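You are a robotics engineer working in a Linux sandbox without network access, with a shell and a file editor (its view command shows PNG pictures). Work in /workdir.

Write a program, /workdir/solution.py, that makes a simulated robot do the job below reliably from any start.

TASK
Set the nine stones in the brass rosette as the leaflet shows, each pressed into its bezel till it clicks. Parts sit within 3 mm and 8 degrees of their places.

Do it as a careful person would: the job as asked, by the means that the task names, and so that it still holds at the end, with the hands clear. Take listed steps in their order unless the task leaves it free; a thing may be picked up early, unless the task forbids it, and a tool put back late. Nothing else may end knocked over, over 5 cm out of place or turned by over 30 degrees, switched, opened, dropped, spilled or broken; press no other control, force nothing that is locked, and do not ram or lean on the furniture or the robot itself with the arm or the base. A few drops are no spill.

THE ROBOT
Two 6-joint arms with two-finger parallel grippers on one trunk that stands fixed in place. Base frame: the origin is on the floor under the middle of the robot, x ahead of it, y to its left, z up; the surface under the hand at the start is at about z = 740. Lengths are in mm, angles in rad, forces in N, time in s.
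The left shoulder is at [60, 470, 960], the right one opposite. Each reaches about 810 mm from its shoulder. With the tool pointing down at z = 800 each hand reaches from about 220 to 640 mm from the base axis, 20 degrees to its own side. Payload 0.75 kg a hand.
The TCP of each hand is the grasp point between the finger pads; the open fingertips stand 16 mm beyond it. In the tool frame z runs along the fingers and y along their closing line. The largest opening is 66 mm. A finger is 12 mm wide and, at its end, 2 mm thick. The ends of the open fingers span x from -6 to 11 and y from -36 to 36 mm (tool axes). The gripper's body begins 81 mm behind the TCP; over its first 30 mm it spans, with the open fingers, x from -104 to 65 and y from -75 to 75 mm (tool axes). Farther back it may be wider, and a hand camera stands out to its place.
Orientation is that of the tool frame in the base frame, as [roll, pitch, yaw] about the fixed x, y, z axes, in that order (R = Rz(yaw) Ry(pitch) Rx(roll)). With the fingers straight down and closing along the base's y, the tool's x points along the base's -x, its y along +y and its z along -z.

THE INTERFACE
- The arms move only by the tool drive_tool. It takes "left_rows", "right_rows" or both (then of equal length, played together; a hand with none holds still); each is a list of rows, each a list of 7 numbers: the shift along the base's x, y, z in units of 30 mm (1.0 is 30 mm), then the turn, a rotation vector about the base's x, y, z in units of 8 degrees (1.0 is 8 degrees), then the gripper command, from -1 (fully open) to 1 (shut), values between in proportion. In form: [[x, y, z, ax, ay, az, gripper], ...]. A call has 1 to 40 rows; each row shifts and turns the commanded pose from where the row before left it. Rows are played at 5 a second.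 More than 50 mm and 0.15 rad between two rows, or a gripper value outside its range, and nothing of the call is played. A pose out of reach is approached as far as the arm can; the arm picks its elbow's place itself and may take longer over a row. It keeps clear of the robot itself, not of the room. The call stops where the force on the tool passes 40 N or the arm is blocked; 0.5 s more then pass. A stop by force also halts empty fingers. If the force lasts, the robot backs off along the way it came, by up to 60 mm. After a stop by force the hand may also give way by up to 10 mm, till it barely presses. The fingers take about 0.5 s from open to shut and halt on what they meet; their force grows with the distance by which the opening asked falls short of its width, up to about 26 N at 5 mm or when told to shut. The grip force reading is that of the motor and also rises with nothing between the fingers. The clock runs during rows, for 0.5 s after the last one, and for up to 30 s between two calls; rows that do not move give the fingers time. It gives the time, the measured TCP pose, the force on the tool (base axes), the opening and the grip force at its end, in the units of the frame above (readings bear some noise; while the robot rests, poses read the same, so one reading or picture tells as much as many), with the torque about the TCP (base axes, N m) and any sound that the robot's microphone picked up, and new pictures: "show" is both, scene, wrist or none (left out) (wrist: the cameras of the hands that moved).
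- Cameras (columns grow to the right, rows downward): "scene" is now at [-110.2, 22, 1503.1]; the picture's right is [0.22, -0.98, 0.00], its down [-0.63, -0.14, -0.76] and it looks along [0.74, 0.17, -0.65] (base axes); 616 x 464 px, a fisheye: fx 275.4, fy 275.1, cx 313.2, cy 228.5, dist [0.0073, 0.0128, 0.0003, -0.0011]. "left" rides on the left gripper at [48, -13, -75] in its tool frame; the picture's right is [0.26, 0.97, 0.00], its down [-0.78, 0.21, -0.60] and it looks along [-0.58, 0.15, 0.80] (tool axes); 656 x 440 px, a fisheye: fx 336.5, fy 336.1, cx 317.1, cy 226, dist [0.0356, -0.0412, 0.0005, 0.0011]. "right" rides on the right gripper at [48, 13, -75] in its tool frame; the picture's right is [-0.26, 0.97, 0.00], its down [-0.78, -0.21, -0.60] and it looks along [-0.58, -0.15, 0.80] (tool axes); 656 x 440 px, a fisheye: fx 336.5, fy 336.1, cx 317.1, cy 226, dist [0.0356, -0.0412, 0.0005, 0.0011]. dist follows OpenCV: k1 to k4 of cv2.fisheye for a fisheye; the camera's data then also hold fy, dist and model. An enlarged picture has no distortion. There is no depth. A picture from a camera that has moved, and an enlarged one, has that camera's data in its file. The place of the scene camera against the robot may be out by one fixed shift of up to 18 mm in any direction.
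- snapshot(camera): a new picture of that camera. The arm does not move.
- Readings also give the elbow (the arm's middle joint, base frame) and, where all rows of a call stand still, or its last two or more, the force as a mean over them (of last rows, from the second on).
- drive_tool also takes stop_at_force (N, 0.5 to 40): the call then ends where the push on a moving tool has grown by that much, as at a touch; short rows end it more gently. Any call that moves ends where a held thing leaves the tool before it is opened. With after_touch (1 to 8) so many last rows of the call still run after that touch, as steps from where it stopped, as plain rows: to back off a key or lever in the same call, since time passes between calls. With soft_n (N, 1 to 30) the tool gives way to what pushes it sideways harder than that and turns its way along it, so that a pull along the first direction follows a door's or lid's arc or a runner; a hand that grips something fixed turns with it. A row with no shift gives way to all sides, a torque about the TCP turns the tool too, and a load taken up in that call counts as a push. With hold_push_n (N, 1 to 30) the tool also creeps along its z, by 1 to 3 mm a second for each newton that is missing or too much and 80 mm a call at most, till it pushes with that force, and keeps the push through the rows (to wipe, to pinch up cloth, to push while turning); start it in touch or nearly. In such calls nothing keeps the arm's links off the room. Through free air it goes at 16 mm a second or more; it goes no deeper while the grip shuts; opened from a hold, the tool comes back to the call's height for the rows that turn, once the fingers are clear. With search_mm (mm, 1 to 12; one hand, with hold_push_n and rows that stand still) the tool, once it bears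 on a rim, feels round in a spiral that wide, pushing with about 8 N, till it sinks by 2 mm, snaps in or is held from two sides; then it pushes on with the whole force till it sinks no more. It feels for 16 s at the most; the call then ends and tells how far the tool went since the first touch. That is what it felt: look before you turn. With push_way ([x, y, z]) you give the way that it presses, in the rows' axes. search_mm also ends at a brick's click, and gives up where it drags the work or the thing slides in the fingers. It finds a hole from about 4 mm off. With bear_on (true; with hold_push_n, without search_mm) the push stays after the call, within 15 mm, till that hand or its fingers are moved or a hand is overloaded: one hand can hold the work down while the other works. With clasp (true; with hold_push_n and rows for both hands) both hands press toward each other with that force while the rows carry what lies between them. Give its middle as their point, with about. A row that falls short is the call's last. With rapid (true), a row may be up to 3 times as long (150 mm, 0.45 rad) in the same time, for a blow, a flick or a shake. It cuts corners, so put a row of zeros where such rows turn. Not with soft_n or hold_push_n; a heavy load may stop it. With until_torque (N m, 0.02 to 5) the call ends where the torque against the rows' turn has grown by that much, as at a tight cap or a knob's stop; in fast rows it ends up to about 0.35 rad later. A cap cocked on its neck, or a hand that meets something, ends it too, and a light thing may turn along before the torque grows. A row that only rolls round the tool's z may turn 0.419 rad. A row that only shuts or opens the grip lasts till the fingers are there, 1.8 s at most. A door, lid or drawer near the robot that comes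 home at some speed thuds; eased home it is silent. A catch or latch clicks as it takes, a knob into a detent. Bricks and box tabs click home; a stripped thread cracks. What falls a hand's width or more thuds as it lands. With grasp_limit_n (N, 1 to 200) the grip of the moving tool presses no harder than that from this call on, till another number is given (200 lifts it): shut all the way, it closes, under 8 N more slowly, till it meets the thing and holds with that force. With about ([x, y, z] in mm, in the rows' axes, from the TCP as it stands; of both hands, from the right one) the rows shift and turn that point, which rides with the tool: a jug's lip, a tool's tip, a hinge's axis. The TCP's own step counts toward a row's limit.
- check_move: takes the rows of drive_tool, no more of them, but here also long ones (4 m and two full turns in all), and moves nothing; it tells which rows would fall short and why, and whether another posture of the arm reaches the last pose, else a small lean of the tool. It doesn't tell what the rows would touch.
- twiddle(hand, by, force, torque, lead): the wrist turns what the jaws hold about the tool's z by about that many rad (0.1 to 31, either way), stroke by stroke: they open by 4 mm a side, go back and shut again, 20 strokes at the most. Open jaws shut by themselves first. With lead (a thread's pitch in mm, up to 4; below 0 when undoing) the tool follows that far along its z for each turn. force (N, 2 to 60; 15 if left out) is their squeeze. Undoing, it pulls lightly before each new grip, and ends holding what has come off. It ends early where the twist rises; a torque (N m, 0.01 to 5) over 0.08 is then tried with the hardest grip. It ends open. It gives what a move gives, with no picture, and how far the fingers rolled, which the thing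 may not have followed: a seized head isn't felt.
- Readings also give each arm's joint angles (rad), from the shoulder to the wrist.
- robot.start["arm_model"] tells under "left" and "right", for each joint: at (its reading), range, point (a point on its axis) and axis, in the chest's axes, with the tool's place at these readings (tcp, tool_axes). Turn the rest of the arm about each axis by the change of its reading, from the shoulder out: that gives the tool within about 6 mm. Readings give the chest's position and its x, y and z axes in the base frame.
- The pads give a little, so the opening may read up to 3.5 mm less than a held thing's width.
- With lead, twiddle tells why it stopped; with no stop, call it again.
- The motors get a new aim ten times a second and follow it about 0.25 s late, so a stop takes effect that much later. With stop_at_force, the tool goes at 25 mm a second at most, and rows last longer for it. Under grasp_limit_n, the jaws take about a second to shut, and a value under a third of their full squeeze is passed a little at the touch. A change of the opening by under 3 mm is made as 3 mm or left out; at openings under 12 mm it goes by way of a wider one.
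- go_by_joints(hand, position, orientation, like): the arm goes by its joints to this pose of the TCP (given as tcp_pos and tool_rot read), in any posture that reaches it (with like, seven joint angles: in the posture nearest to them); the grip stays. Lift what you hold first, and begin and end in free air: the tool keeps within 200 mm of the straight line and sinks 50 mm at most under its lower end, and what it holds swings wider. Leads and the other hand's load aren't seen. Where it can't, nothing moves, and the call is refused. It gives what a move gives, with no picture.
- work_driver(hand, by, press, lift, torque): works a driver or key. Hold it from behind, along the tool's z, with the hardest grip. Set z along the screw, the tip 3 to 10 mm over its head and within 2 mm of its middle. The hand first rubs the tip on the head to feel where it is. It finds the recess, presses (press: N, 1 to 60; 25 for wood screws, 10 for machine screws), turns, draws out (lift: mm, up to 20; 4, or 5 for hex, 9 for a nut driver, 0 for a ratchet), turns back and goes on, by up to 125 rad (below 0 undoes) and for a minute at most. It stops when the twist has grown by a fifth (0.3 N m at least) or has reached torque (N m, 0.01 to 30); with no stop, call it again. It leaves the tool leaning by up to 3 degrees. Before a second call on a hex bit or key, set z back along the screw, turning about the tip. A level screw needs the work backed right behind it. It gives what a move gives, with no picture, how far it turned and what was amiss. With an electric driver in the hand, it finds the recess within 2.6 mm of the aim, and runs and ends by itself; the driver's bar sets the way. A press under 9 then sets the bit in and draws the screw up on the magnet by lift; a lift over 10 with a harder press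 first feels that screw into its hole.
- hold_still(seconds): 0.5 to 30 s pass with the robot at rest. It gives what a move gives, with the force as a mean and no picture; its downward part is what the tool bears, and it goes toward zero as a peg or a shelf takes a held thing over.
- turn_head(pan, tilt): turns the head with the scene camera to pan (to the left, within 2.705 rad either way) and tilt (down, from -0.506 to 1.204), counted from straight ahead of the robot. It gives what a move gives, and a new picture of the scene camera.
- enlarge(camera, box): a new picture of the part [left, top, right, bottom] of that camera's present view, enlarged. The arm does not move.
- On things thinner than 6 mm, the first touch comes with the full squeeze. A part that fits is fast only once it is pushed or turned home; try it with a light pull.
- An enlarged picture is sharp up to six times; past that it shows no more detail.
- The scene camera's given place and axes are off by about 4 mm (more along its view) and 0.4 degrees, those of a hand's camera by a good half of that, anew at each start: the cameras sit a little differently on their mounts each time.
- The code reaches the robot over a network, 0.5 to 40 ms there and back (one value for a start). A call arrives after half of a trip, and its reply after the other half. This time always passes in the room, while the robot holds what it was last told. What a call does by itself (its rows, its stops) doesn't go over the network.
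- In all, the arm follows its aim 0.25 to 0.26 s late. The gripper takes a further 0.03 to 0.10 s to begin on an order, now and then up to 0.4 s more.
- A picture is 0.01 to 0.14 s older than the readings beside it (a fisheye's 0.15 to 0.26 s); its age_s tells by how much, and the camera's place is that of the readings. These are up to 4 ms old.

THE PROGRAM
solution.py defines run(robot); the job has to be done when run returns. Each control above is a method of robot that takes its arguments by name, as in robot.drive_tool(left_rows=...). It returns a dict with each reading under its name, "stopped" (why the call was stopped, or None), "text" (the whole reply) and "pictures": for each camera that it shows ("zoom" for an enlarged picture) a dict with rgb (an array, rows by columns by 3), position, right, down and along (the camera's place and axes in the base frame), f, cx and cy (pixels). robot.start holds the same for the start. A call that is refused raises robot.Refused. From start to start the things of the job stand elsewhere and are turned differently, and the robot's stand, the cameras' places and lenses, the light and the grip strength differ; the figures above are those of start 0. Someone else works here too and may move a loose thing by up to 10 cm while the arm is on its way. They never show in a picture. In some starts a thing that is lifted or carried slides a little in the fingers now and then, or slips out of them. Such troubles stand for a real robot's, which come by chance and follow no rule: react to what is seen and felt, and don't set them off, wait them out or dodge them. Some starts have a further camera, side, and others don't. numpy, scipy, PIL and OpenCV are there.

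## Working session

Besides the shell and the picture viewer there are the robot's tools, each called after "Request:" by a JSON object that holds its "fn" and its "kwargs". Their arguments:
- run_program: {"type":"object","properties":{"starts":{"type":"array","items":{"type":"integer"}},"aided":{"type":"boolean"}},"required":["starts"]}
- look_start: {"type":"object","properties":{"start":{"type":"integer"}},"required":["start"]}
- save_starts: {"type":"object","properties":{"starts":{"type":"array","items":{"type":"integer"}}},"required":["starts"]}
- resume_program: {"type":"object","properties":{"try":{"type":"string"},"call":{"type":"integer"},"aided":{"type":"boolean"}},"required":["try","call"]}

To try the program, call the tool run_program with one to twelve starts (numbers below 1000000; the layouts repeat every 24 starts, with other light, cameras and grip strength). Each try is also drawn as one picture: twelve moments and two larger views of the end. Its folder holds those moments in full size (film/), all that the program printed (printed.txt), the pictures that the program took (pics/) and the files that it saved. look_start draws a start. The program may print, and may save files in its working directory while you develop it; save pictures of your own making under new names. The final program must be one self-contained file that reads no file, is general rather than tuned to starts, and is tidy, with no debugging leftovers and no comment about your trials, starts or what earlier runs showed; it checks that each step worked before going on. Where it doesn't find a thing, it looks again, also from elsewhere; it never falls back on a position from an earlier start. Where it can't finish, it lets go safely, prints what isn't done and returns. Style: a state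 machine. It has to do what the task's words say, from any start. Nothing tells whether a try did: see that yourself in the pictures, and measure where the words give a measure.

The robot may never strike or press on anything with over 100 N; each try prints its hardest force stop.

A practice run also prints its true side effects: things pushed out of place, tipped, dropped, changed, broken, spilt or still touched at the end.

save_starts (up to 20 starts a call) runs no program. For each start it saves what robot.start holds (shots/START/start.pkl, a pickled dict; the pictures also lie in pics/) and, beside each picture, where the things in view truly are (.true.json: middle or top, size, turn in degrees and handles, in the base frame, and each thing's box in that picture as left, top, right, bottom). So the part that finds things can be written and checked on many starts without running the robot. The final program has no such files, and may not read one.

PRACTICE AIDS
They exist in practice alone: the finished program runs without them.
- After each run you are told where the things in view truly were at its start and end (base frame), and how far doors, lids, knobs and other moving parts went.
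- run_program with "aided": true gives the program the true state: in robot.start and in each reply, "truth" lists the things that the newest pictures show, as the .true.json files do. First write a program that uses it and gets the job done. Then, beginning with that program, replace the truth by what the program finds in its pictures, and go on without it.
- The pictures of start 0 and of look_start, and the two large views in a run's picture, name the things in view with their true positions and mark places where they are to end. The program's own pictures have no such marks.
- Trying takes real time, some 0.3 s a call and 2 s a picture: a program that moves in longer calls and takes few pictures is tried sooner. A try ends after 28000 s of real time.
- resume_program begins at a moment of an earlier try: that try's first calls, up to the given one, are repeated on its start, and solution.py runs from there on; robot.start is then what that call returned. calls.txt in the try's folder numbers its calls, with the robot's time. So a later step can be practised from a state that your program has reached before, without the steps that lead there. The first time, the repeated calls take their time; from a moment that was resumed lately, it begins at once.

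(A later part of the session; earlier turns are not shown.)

```bash
cd /workdir; ls dev runs | head -100; wc -l dev/p*.py; cat dev/mk.sh; cat dev/p1.py dev/p2.py
```

```text
dev:
cal.py
col.py
core.py
e1.py
e2.py
fits1.pkl
fits2.pkl
g0.py
hook.py
ins.py
lib0.py
load.py
m1.py
m2.py
mk.sh
mont.py
ortho.py
p1.py
p2.py
p3.py
p4.py
p5.py
p6.py
plot.py
s1.py
show.py
sim.py
sim2.py
t1.py
t10.py
t11.py
t12.py
t2.py
t3.py
t4.py
t5.py
t6.py
t7.py
t8.py
t9.py
tr.py

runs:
002_start1
003_start0
004_start0
005_start0
006_start6
007_start0
008_start0
008_start1
008_start10
008_start11
008_start2
008_start3
008_start4
008_start5
008_start6
008_start7
008_start8
008_start9
009_start0
010_start0
011_start0
012_start0
013_start0
014_start0
014_start1
014_start2
014_start3
  281 dev/p1.py
  336 dev/p2.py
  253 dev/p3.py
   91 dev/p4.py
  165 dev/p5.py
  319 dev/p6.py
   14 dev/plot.py
 1459 total
#!/bin/bash
cd /workdir; cat dev/p[0-9].py dev/hook.py > dev/core.py
if [ "$1" == "final" ]; then cat dev/p[0-9].py | grep -v '#dbg$' > solution.py; else cat dev/core.py $1 > solution.py; fi
"""Sets the nine stones of the wall charm into its brass rosette, in the leaflet's order.

The rosette lies too far out for a hand to come straight down on every bezel.  So one arm slides
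it closer, sets the stones and slides it back; the other arm passes over the stones on its side.
Things are located by fitting their edges to the pictures, and the same fits calibrate the arms.

Lengths are in mm, angles in rad, forces in N.  A frame is a 4 x 4 matrix.  The world is the base
frame as the scene camera sees it, with the table top at TABLE.
"""
import re
from dataclasses import dataclass
from enum import Enum, auto
from functools import cached_property

import cv2
import numpy as np
from scipy.optimize import least_squares
from scipy.spatial.transform import Rotation

DEG = np.pi / 180
TABLE = 740.0
UP = np.array([0.0, 0.0, 1.0])


# ---------------------------------------------------------------- geometry

def frame(position=(0, 0, 0), axes=np.eye(3)):
    result = np.eye(4)
    result[:3, :3], result[:3, 3] = axes, position
    return result


def invert(pose):
    return frame(-pose[:3, :3].T @ pose[:3, 3], pose[:3, :3].T)


def apply(pose, points):
    return np.asarray(points, float) @ pose[:3, :3].T + pose[:3, 3]


def from_vector(vector):
    """The frame with this shift and rotation vector."""
    return frame(vector[:3], Rotation.from_rotvec(vector[3:]).as_matrix())


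def to_vector(pose):
    return np.r_[pose[:3, 3], Rotation.from_matrix(pose[:3, :3]).as_rotvec()]


def about_z(angle):
    c, s = np.cos(angle), np.sin(angle)
    return np.array([[c, -s, 0], [s, c, 0], [0, 0, 1]])


def about_y(angle):
    c, s = np.cos(angle), np.sin(angle)
    return np.array([[c, 0, s], [0, 1, 0], [-s, 0, c]])


def turned(angle):
    return frame(axes=about_z(angle))


def on_table(spot, yaw=0.0):
    return frame([spot[0], spot[1], TABLE], about_z(yaw))


def raised(pose, height):
    return frame(pose[:3, 3] + height * UP, pose[:3, :3])


def yaw_of(pose):
    return np.arctan2(pose[1, 0] - pose[0, 1], pose[0, 0] + pose[1, 1])


def tilt_of(pose):
    return np.arccos(np.clip(pose[2, 2], -1, 1))


def wrap(angle, period=2 * np.pi):
    return (angle + period / 2) % period - period / 2


def length(vectors):
    return np.linalg.norm(vectors, axis=-1)


def with_z(points, z):
    points = np.asarray(points, float)
    return np.concatenate([points, np.broadcast_to(z, points.shape[:-1])[..., None]], -1)


def off_segment(points, start, end):
    """Distances of points from the stretch between start and end."""
    way = end - start
    share = np.clip((points - start) @ way / max(way @ way, 1e-9), 0, 1)
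    return length(points - start - share[..., None] * way)


def ellipse(a, b, corners, phase=0.0):
    angles = np.arange(corners) * 2 * np.pi / corners + phase
    return np.c_[a * np.cos(angles), b * np.sin(angles)]


def mirrored(*half):
    half = np.array(half, float)
    return np.r_[half, (half * [1, -1])[::-1][half[::-1, 1] != 0]]


def side_normals(polygon):
    sides = np.roll(polygon, -1, 0) - polygon
    return sides[:, ::-1] * [1, -1] / np.maximum(length(sides), 1e-9)[:, None]


def grown(polygon, margin):
    after = side_normals(polygon)
    before = np.roll(after, 1, 0)
    return polygon + margin * (after + before) / (1 + np.sum(after * before, 1))[:, None]


def divide(polygon, step):
    """Evenly spread places on a polygon: the side of each, and its share of that side."""
    sides = length(np.roll(polygon, -1, 0) - polygon)
    ends = np.cumsum(sides)
    along = np.arange(step / 2, ends[-1], step)
    side = np.searchsorted(ends, along)
    return side, (1 - (ends[side] - along) / sides[side])[:, None]


def between(corners, side, share):
    return corners[side] * (1 - share) + np.roll(corners, -1, 0)[side] * share


# ---------------------------------------------------------------- the parts

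GIRDLE, CROWN = 12.0, 17.0      # a stone's straight wall ends at GIRDLE, its top at CROWN
TOP_SHARE = 0.61                # size of a cut stone's flat top against its outline
PLATE_TOP, RIM_TOP = 4.6, 10.0  # heights of the rosette's plate and of its bezels
SEAT_FLOOR = 5.3                # of a stone that has clicked in
SEAT_RING, LOBE = 66.0, 32.0
ROSETTE_RADIUS = SEAT_RING + LOBE
LEAFLET_WIDTH = 420.0
GRIP_HEIGHT = 6.0               # of the fingertips over a stone's bottom


@dataclass
class Grip:
    place: np.ndarray   # of the hand in the frame of the thing held
    width: float
    risk: float         # how readily the thing turns or slides out of it


def pinches(outline, height):
    """For each closing direction, the best place for the fingertips on an upright prism."""
    rim = between(outline, *divide(outline, 0.1))

    def span(angle, across):
        local = rim @ about_z(angle)[:2, :2]
        touched = local[abs(local[:, 0] - across) < 4.5, 1]
        return touched.min(), touched.max()

    def pinch(angle, across):
        low, high = span(angle, across)
        width = high - low
        sliding = max(width - np.ptp(span(angle, across + step)) for step in (-2, 0, 2)) / 4
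        turning = max(width - np.ptp(span(angle + step, across)) for step in (-0.1, 0, 0.1)) / (0.1 * width)
        place = turned(angle) @ frame([across, (low + high) / 2, height])
        return Grip(place, width, sliding + turning + 0.01 * abs(across) + 0.002 * width)

    return [min((pinch(angle, across) for across in range(-4, 5)), key=lambda grip: grip.risk)
            for angle in np.arange(0, 360, 5) * DEG]


@dataclass(eq=False)
class Stone:
    """A stone's make.  Its frame lies in its bottom face, x pointing away from the rosette's middle."""
    name: str
    outline: np.ndarray
    domed: bool
    symmetry: int       # number of turns in which it fits its bezel
    bearing: float      # of its bezel from the rosette's loop, in degrees; None in the middle
    hue: float          # in degrees; None for black
    chroma: float

    @cached_property
    def seat(self):
        if self.bearing is None:
            return frame([0, 0, SEAT_FLOOR])
        return turned(self.bearing * DEG) @ frame([SEAT_RING, 0, SEAT_FLOOR])

    @cached_property
    def corners(self):
        rings = [(1, 0), (1, GIRDLE)]
        if self.domed:
            rings += [(np.cos(a), GIRDLE + (CROWN - GIRDLE) * np.sin(a)) for a in np.array([22, 45, 68, 85]) * DEG]
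        else:
            rings += [(TOP_SHARE, CROWN)]
        return np.vstack([with_z(self.outline * scale, z) for scale, z in rings])

    @cached_property
    def radius(self):
        return length(self.outline).max()

    @cached_property
    def grips(self):
        return pinches(self.outline, GRIP_HEIGHT)

    def overhang(self, offset):
        """How far the bottom's edge stands out over its seated outline, at this offset from the seat."""
        moves = apply(offset, with_z(self.outline, 0))[:, :2] - self.outline
        normals = side_normals(self.outline)
        return max(np.sum(moves * normals, 1).max(), np.sum(moves * np.roll(normals, 1, 0), 1).max())


STONES = (  # in the leaflet's order
    Stone("glass eye", ellipse(18.6, 18.6, 48), True, 48, None, -99, 0.62),
    Stone("jade oblong", mirrored((8, 12.85), (6.83, 15), (-6.83, 15), (-8, 12.85)),
          False, 2, 180, 170, 0.46),
    Stone("turquoise drop", mirrored((18.15, 1.27), (0.99, 10.39), (-3.55, 10.98), (-8.18, 9.62), (-11.63, 6.61),
                                     (-13.58, 2.31)), True, 1, 0, -150, 0.7),
    Stone("onyx hexagon", ellipse(13.53, 13.53, 6, 30 * DEG), False, 6, 90, None, 0),
    Stone("lapis oval", ellipse(15, 10, 16), True, 2, 270, -106, 0.67),
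    Stone("rose quartz marquise", mirrored((17.6, 0), (11.8, 5), (5.9, 8.1), (0, 9.1), (-5.9, 8.1), (-11.8, 5), (-17.6, 0)),
          True, 2, 135, 16, 0.25),
    Stone("carnelian square", mirrored((11, 9), (9, 11), (-9, 11), (-11, 9)), False, 4, 315, 39, 0.9),
    Stone("amethyst trapeze", mirrored((9.06, 12.99), (7.64, 14.64), (-9.73, 8.55), (-11.1, 7.01)),
          False, 1, 45, -54, 0.45),
    Stone("citrine triangle", mirrored((14.46, 2.66), (-4.94, 13.88), (-9.5, 11.24)),
          False, 3, 225, 83, 0.64),
)
EYE, CITRINE = STONES[0], STONES[-1]


def plate_outline():
    half = np.pi / 8
    notch = SEAT_RING * np.cos(half) + np.sqrt(LOBE ** 2 - (SEAT_RING * np.sin(half)) ** 2)
    span = np.arctan2(notch * np.sin(half), notch * np.cos(half) - SEAT_RING)
    angles = np.linspace(-span, span, 13)[:-1]
    lobe = np.c_[SEAT_RING + LOBE * np.cos(angles), LOBE * np.sin(angles)]
    return np.vstack([lobe @ about_z(2 * half * k)[:2, :2].T for k in range(8)])


PLATE = plate_outline()


def rosette_edges():
    """Places where brass meets something else, in the rosette's frame (x toward its loop).

    Each has the corners of its cross-section, its outward normal, the side that the brass is on,
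    and the index of the stone that hides it when set (or -1).
    """
    sections, normals, sides, owners = [], [], [], []

    def add(polygon, step, section, outward, brass, owner):
        side, share = divide(polygon, step)
        points, normal = between(polygon, side, share), side_normals(polygon)[side]
        keep = (points[:, 0] < 90) | (abs(points[:, 1]) > 13)
        points, normal = points[keep], normal[keep]
        sections.append(np.stack([with_z(points + normal * out, z) for out, z in section], 1))
        normals.append(with_z(normal * outward, 0))
        sides.append(np.full(len(points), brass))
        owners.append(np.full(len(points), owner))

    rim = [(-0.98, RIM_TOP - 1.9), (-0.38, RIM_TOP), (0.83, RIM_TOP), (1.09, RIM_TOP - 1.13)]
    for index, stone in enumerate(STONES):
        inner = ellipse(19.03, 19.03, 16) if stone is EYE else stone.outline
        line = apply(stone.seat, with_z(grown(inner, 1.7), 0))[:, :2]
        add(line, 2.0, rim, 1, 1, -1)
        add(line, 2.0, rim, -1, 1, index)
    add(PLATE, 3.0, [(0, PLATE_TOP), (0, 0.8)] * 2, 1, -1, -1)
    return [np.concatenate(part) for part in (sections, normals, sides, owners)]


EDGE_SECTIONS, EDGE_NORMALS, EDGE_BRASS, EDGE_OWNERS = rosette_edges()


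def finger(opening, side, height=16):
    """The end of a finger in the hand's frame: origin between the fingertips, y across them, z to the wrist."""
    return np.array([[x, side * (opening / 2 + y), z] for z in (0, height)
                     for x in (-5 - 0.19 * z, 5 + 0.35 * z) for y in (0.09 * z - 0.1, 1.55 + 0.46 * z)])


# ---------------------------------------------------------------- vision

CHROMA_AXES = np.array([[1, -1, 0], [1, 1, -2]]) / np.sqrt([[2], [6]])


def ramp(values, low, high):
    return np.clip((values - low) / (high - low), 0, 1).astype(np.float32)


def sample(image, pixels, outside=0):
    pixels = pixels.astype(np.float32)
    return cv2.remap(image, pixels[..., 0], pixels[..., 1], cv2.INTER_LINEAR,
                     borderMode=cv2.BORDER_CONSTANT, borderValue=outside)


def blur(image, sigma):
    return cv2.GaussianBlur(image, (0, 0), sigma)


def camera_of(picture):
    axes = np.array([picture["right"], picture["down"], picture["along"]]).T
    return frame(picture["position"], Rotation.from_matrix(axes).as_matrix())


class View:
    """An enlarged picture, with the place of its camera in the world."""

    def __init__(self, picture, camera):
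        self.camera = camera
        self.focal = picture["f"]
        self.middle = np.array([picture["cx"], picture["cy"]])
        self.raw = blur(picture["rgb"].astype(np.float32), 0.7)
        some = self.raw[::4, ::4].reshape(-1, 3)
        grey = some[(length(np.log(some + 10) @ CHROMA_AXES.T) < 0.35) & (some.min(1) > 55) & (some.max(1) < 235)]
        white = np.median(grey, 0) if len(grey) > 300 else np.full(3, 128.0)
        self.rgb = self.raw * (white.mean() / white).astype(np.float32)
        logs = np.log(self.rgb + 10)
        self.chroma = logs @ CHROMA_AXES.T.astype(np.float32)
        self.light = logs.mean(2) - np.float32(np.log(white.mean() + 10))

    @cached_property
    def brass(self):
        red, green, blue = self.rgb.transpose(2, 0, 1)
        yellow = (np.minimum(red, 1.3 * green) - blue) / (red + 12)
        return np.maximum(ramp(yellow, 0, 0.5), ramp(self.raw[..., :2].min(2), 225, 250))

    @cached_property
    def black(self):
        """Where the gripper is in the way."""
        dark = ((self.light < -0.6) & (self.brass < 0.4)).astype(np.uint8)
        return cv2.dilate(cv2.morphologyEx(dark, cv2.MORPH_OPEN, np.ones((9, 9))), np.ones((7, 7)))

    @cached_property
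    def ridges(self):
        """Sharp edges, as vectors at twice the angle of their normals."""
        across, down = (cv2.Sobel(self.raw, cv2.CV_32F, *order) / 8 for order in ((1, 0), (0, 1)))
        doubled = np.stack([np.sum(across ** 2 - down ** 2, 2), np.sum(2 * across * down, 2)], -1)
        size = length(doubled) + 1e-6
        contrast = np.sqrt(size) / (length(self.raw) + 30)
        return doubled * (ramp(contrast - blur(contrast, 3), 0.002, 0.015) / size)[..., None]

    def likeness(self, stone):
        """How much each pixel has the stone's colour, from 0 to 1."""
        strength = length(self.chroma)
        if stone.hue is None:
            return ramp(self.light, -0.45, -0.85) * ramp(strength, 0.35, 0.2)
        hue = np.arctan2(self.chroma[..., 1], self.chroma[..., 0])
        return (ramp(abs(wrap(hue - stone.hue * DEG)), 36 * DEG, 18 * DEG)
                * ramp(strength, 0.25 * stone.chroma, 0.55 * stone.chroma)
                * ramp(strength, 3.0 * stone.chroma, 2.2 * stone.chroma))

    def pixels(self, pose, points):
        local = apply(invert(self.camera) @ pose, points)
        return self.middle + self.focal * local[..., :2] / np.maximum(local[..., 2:], 5)

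    def ray(self, pixel):
        return self.camera[:3, :3] @ np.r_[(pixel - self.middle) / self.focal, 1]

    def scale(self, pose):
        """Pixels to the mm at this frame."""
        return self.focal / max((invert(self.camera) @ pose)[2, 3], 20)

    def lowered(self, stone, drop):
        """A stone's pose moved down along the line of sight, on which a picture tells its place least well."""
        sight = apply(stone, 8 * UP) - self.camera[:3, 3]
        return frame(stone[:3, 3] - sight * drop / sight[2], stone[:3, :3])

    def cover(self, solids, margin):
        """Mask of what these convex solids, given as (frame, corners), hide."""
        mask = np.zeros(self.light.shape, np.uint8)
        for pose, corners in solids:
            hull = cv2.convexHull(np.int32(self.pixels(pose, corners)))
            cv2.fillConvexPoly(mask, hull, 1)
            cv2.polylines(mask, [hull], True, 1, int(2 * margin * self.scale(pose)) + 1)
        return mask

    def map(self, image, pose, xs, ys, z):
        """The image as it lies on a plane of this frame; rows go with y, columns with x."""
        return sample(image, self.pixels(pose, with_z(np.stack(np.meshgrid(xs, ys), -1), z)))


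@dataclass
class Fit:
    pose: np.ndarray
    share: float    # of the model's visible edges that the picture bears out
    count: int      # of those edges


def best_offsets(response, offsets):
    """Place and height of the peak in each row."""
    at = np.clip(response.argmax(1), 1, len(offsets) - 2)
    before, peak, after = (response[np.arange(len(at)), at + k] for k in (-1, 0, 1))
    fine = np.clip(0.5 * (before - after) / np.minimum(before - 2 * peak + after, -1e-6), -1, 1)
    return offsets[at] + (offsets[1] - offsets[0]) * fine, peak


def search_lines(pixels, normals, reach):
    offsets = np.linspace(-reach, reach, 2 * int(min(2 * reach, 20)) + 1)
    return offsets, pixels[:, None] + normals[:, None] * offsets[:, None]


def fit_edges(view, pose, measure, reaches, prior, spread):
    """Moves a pose till the edges that `measure` finds within each reach (in pixels) lie on the model's.

    `spread` tells how far the result may be expected from `prior`, along and about that frame's axes.
    """
    stiffness = 1 / np.asarray(spread, float) ** 2
    for reach in reaches:
        points, normals, offsets, weights, visible = measure(pose, reach)
        goals = np.sum(view.pixels(pose, points) * normals, 1) + offsets
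        tolerance = max(0.7, reach / 4)
        for loosen in (3, 1.5, 1, 1):
            to_camera = invert(view.camera) @ pose
            local = apply(to_camera, points)
            errors = np.sum(view.pixels(pose, points) * normals, 1) - goals
            pull = np.c_[normals, -np.sum(normals * local[:, :2], 1) / local[:, 2]] @ to_camera[:3, :3]
            pull *= view.focal / np.maximum(local[:, 2:], 5)
            slopes = np.c_[pull, np.cross(points, pull)]
            trust = weights * visible / (1 + (errors / tolerance / loosen) ** 2) ** 2 / tolerance ** 2
            normal_matrix = slopes.T @ (slopes * trust[:, None]) + np.diag(stiffness)
            gradient = slopes.T @ (trust * errors) + stiffness * to_vector(invert(prior) @ pose)
            pose = pose @ from_vector(-np.linalg.solve(normal_matrix, gradient))
    count = int(np.sum(visible & (weights > 0.2) & (abs(errors) < 1.2)))
    return Fit(pose, count / max(visible.sum(), 1), count)


def outline_kernel(polygon, size, inner, outer):
    """Correlation kernel that answers to this polygon's boundary."""
    mask = np.zeros((size, size), np.uint8)
    cv2.fillPoly(mask, [np.int32((polygon + (size - 1) / 2) * 16)], 255, cv2.LINE_AA, 4)
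    mask = mask.astype(np.float32) / 255
    return blur(mask, inner) - blur(mask, outer)


def best_match(image, kernel):
    """Height and place, from the image's middle, of the highest correlation."""
    scores = cv2.matchTemplate(image, kernel, cv2.TM_CCORR)
    _, peak, _, place = cv2.minMaxLoc(scores)
    return peak, np.array(place) - (np.array(scores.shape[::-1]) - 1) / 2


def search_rosette(view, guess, shift, turn, heights=(0,)):
    """The rosette's rough pose by its scalloped outline, within `shift` and `turn` of the guess."""
    contrast = (2 * view.brass - 1) * (1 - view.black)
    grid = np.arange(-110 - shift, 110 + shift + 1.0, 2)
    maps = [view.map(contrast, guess, grid, grid, PLATE_TOP + height) for height in heights]
    found = []
    for angle in np.linspace(-turn, turn, 2 * int(turn / (2 * DEG)) + 1):
        kernel = outline_kernel(PLATE @ about_z(angle)[:2, :2].T / 2, 111, 0.7, 3.5)
        for image, height in zip(maps, heights):
            peak, place = best_match(image, kernel)
            found.append((peak, guess @ frame([*2 * place, height], about_z(angle))))
    return max(found, key=lambda match: match[0])[1]


def fit_rosette(view, guess, spread, reach, filled=(), solids=()):
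    """Fits the rosette's rims and outline.  `filled` bezels hold their stones; `solids` may hide parts."""
    wanted = ~np.isin(EDGE_OWNERS, [STONES.index(stone) for stone in filled])
    sections, outward, brass_side = EDGE_SECTIONS[wanted], EDGE_NORMALS[wanted], EDGE_BRASS[wanted]
    middles = sections.mean(1)

    def measure(pose, reach):
        hidden = view.black | view.cover([*solids, *((pose @ stone.seat, stone.corners) for stone in filled)], 0.4)
        here = view.pixels(pose, middles)
        tangents = view.pixels(pose, middles + 0.1 * np.cross(UP, outward)) - here
        normals = tangents[:, ::-1] * [-1, 1] / np.maximum(length(tangents), 1e-9)[:, None]
        normals *= np.sign(np.sum((view.pixels(pose, middles + outward) - here) * normals, 1))[:, None]
        outermost = np.einsum("nkj,nj->nk", view.pixels(pose, sections), normals).argmax(1)
        points = sections[np.arange(len(sections)), outermost]
        pixels = view.pixels(pose, points)
        offsets, lines = search_lines(pixels, normals, reach)
        step = normals[:, None] * max(1, reach / 8)
        response = (sample(view.brass, lines + step) - sample(view.brass, lines - step)) * brass_side[:, None]
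        found, strength = best_offsets(response * (sample(hidden, lines, 1) == 0), offsets)
        return points, normals, found, ramp(strength, 0.12, 0.45), sample(hidden, pixels[None], 1)[0] == 0

    reaches = [max(reach * view.scale(guess) * 0.65 ** k, 2.5) for k in range(7)]
    return fit_edges(view, guess, measure, reaches, guess, spread)


def silhouette(view, pose, corners):
    """Points on the outline of a convex solid, with their outward normals in the picture."""
    pixels = view.pixels(pose, corners)
    hull = cv2.convexHull(pixels.astype(np.float32), returnPoints=False)[:, 0]
    side, share = divide(pixels[hull], max(1.5, 0.5 * view.scale(pose)))
    return between(corners[hull], side, share), side_normals(pixels[hull])[side]


def colour_steps(view, pose, points, normals, reach):
    """Offset and strength of the sharpest change of colour across each point."""
    offsets, lines = search_lines(view.pixels(pose, points), normals, reach)
    step = normals[:, None] * max(1, reach / 8)
    outer, inner = sample(view.raw, lines + step), sample(view.raw, lines - step)
    response = length(outer - inner) / (length(outer + inner) + 60)
    found, strength = best_offsets(response * np.exp(-0.5 * (offsets / reach) ** 2), offsets)
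    return found, ramp(strength, 0.01, 0.07)


def within(view, pixels):
    return np.all((pixels > 4) & (pixels < np.array(view.light.shape[::-1]) - 5), 1)


def stone_edges(view, stone, pose):
    """A stone's outline and, if it is a cut one, the creases round its girdle and its top."""
    points, normals = silhouette(view, pose, stone.corners)
    if stone.domed:
        return points, normals
    side, share = divide(stone.outline, 0.8)
    flat, facing = between(stone.outline, side, share), side_normals(stone.outline)[side]
    girdle, top = with_z(flat, GIRDLE), with_z(flat * TOP_SHARE, CROWN)
    facets = with_z(facing * (CROWN - GIRDLE), (1 - TOP_SHARE) * np.sum(flat * facing, 1))
    toward = (invert(pose) @ view.camera)[:3, 3] - girdle
    shown = np.r_[np.sum(toward[:, :2] * facing, 1) > 0.2 * length(toward),
                  np.sum(toward * facets, 1) > 0.2 * length(toward) * length(facets)]
    creases, along = np.r_[girdle, top][shown], with_z(np.r_[facing, facing][shown][:, ::-1] * [-1, 1], 0)
    tangents = view.pixels(pose, creases + 0.1 * along) - view.pixels(pose, creases)
    return np.r_[points, creases], np.r_[normals, tangents[:, ::-1] * [-1, 1] / length(tangents)[:, None]]


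def fit_stone(view, stone, guess, spread, reach, hidden=None):
    """Fits a stone's edges, starting within `reach` mm of them."""
    def measure(pose, reach):
        points, normals = stone_edges(view, stone, pose)
        pixels = view.pixels(pose, points)
        visible = within(view, pixels)
        if hidden is not None:
            visible &= sample(hidden, pixels[None], 1)[0] == 0
        return (points, normals, *colour_steps(view, pose, points, normals, reach), visible)

    reaches = [max(reach * view.scale(guess) * 0.7 ** k, 2.5) for k in range(6)]
    return fit_edges(view, guess, measure, reaches, guess, spread)


def stone_kernel(view, stone, pose, middle, cell, half):
    """Correlation kernel for a stone's colour and for the ridges of its edges."""
    hull = cv2.convexHull(np.float32(view.pixels(pose, stone.corners)))[:, 0]
    points, normals = stone_edges(view, stone, pose)
    places = np.clip(np.rint((view.pixels(pose, points) - middle) / cell).astype(int) + half, 0, 2 * half)
    ridges = np.zeros((2 * half + 1, 2 * half + 1, 2), np.float32)
    ridges[places[:, 1], places[:, 0]] = np.c_[normals[:, 0] ** 2 - normals[:, 1] ** 2, 2 * normals.prod(1)]
    return np.dstack([outline_kernel((hull - middle) / cell, 2 * half + 1, 0.8, 3.0), 2.5 * blur(ridges, 1.0)])


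def search_stone(view, stone, guess, shift, spread, turn=np.pi, hidden=None):
    """Finds a stone within `shift` mm and `turn` of the guess."""
    grain = 0.7
    cell = grain * view.scale(guess)
    likeness = view.likeness(stone)
    layers = blur(np.dstack([likeness, view.ridges * np.float32(cell / 3)]), 0.5 * cell)
    middle = view.pixels(guess, 8 * UP)
    half = int((stone.radius + 14) / grain)
    grid = np.arange(-half - int(shift / grain), half + int(shift / grain) + 1) * cell
    patch = sample(layers, middle + np.stack(np.meshgrid(grid, grid), -1))
    turn = min(turn, np.pi / stone.symmetry)
    angles = np.linspace(-turn, turn, 2 * int(turn / (5 * DEG)) + 1) if turn > 5 * DEG else np.zeros(1)
    matches = [best_match(patch, stone_kernel(view, stone, guess @ turned(angle), middle, cell, half))
               for angle in angles]
    peaks = np.array([peak for peak, _ in matches])
    eye = apply(invert(guess), view.camera[:3, 3])
    fits = []
    for _ in range(3):
        best = peaks.argmax()
        if peaks[best] <= 0:
            break
        peaks[abs(wrap(angles - angles[best], 2 * np.pi / stone.symmetry)) < 17 * DEG] = 0
        ray = guess[:3, :3].T @ view.ray(middle + matches[best][1] * cell)
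        spot = (eye + ray * (8 - eye[2]) / ray[2])[:2]
        fit = fit_stone(view, stone, guess @ frame([*spot, 0], about_z(angles[best])), spread, 2.0, hidden)
        inside = view.cover([(fit.pose, stone.corners)], 0) > 0
        if inside.any() and likeness[inside].mean() > 0.25:
            fits.append(fit)
    return max(fits, key=lambda fit: fit.share, default=Fit(guess, 0.0, 0))


def fit_fingers(view, opening):
    """Fits the ends of both fingers in a view whose camera is placed in the hand's frame."""
    def measure(pose, reach):
        points, normals = (np.concatenate(part) for part in
                           zip(*(silhouette(view, pose, finger(opening, side)) for side in (-1, 1))))
        pixels = view.pixels(pose, points)
        offsets, lines = search_lines(pixels, normals, reach)
        step = normals[:, None] * max(1, reach / 8)
        found, strength = best_offsets(sample(view.light, lines + step) - sample(view.light, lines - step), offsets)
        return points, normals, found, ramp(strength, 0.05, 0.25), within(view, pixels) & (points[:, 2] < 15.5)

    return fit_edges(view, np.eye(4), measure, (40, 30, 20, 12, 7, 4, 3, 3), np.eye(4), (3, 3, 3, 1e-4, 1e-4, 1e-4))


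def find_leaflet(view, behind):
    """The frame at the middle of the leaflet's foot, a long step from table to paper; x points behind it."""
    xs, ys = np.arange(-100, 200.0, 3), np.arange(-420, 420.0, 6)
    found = []
    for angle in np.arange(-30, 31, 2) * DEG:
        origin = on_table(behind, angle)
        light = view.map(view.light, origin, xs, ys, 0)
        step = np.clip(np.roll(light, -2, 1) - np.roll(light, 2, 1), -0.2, 0.2)
        step = cv2.blur(step, (1, int(LEAFLET_WIDTH / 6)))[:, 3:-3] - 2e-4 * xs[3:-3]
        row, column = np.unravel_index(step.argmax(), step.shape)
        found.append((step[row, column], origin @ frame([xs[3 + column], ys[row], 0])))
    return max(found, key=lambda match: match[0])[1]


def find_blobs(view, stone, xs, ys, allowed):
    """Spots on the table that have this stone's colour and size, the likeliest first."""
    cell = xs[1] - xs[0]
    likeness = view.map(blur(view.likeness(stone), 0.7), on_table((0, 0)), xs, ys, 9) * allowed
    size = np.sqrt(cv2.contourArea(np.float32(stone.outline)) / np.pi) / cell
    score = blur(likeness, 0.7 * size) - 2 * cv2.blur(likeness, (int(7 * size) | 1,) * 2)
    spots = []
    while len(spots) < 3 and score.max() > 0.1:
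        row, column = np.unravel_index(score.argmax(), score.shape)
        spots.append(np.array([xs[column], ys[row]]))
        cv2.circle(score, (int(column), int(row)), int(28 / cell), 0, -1)
    return spots
```

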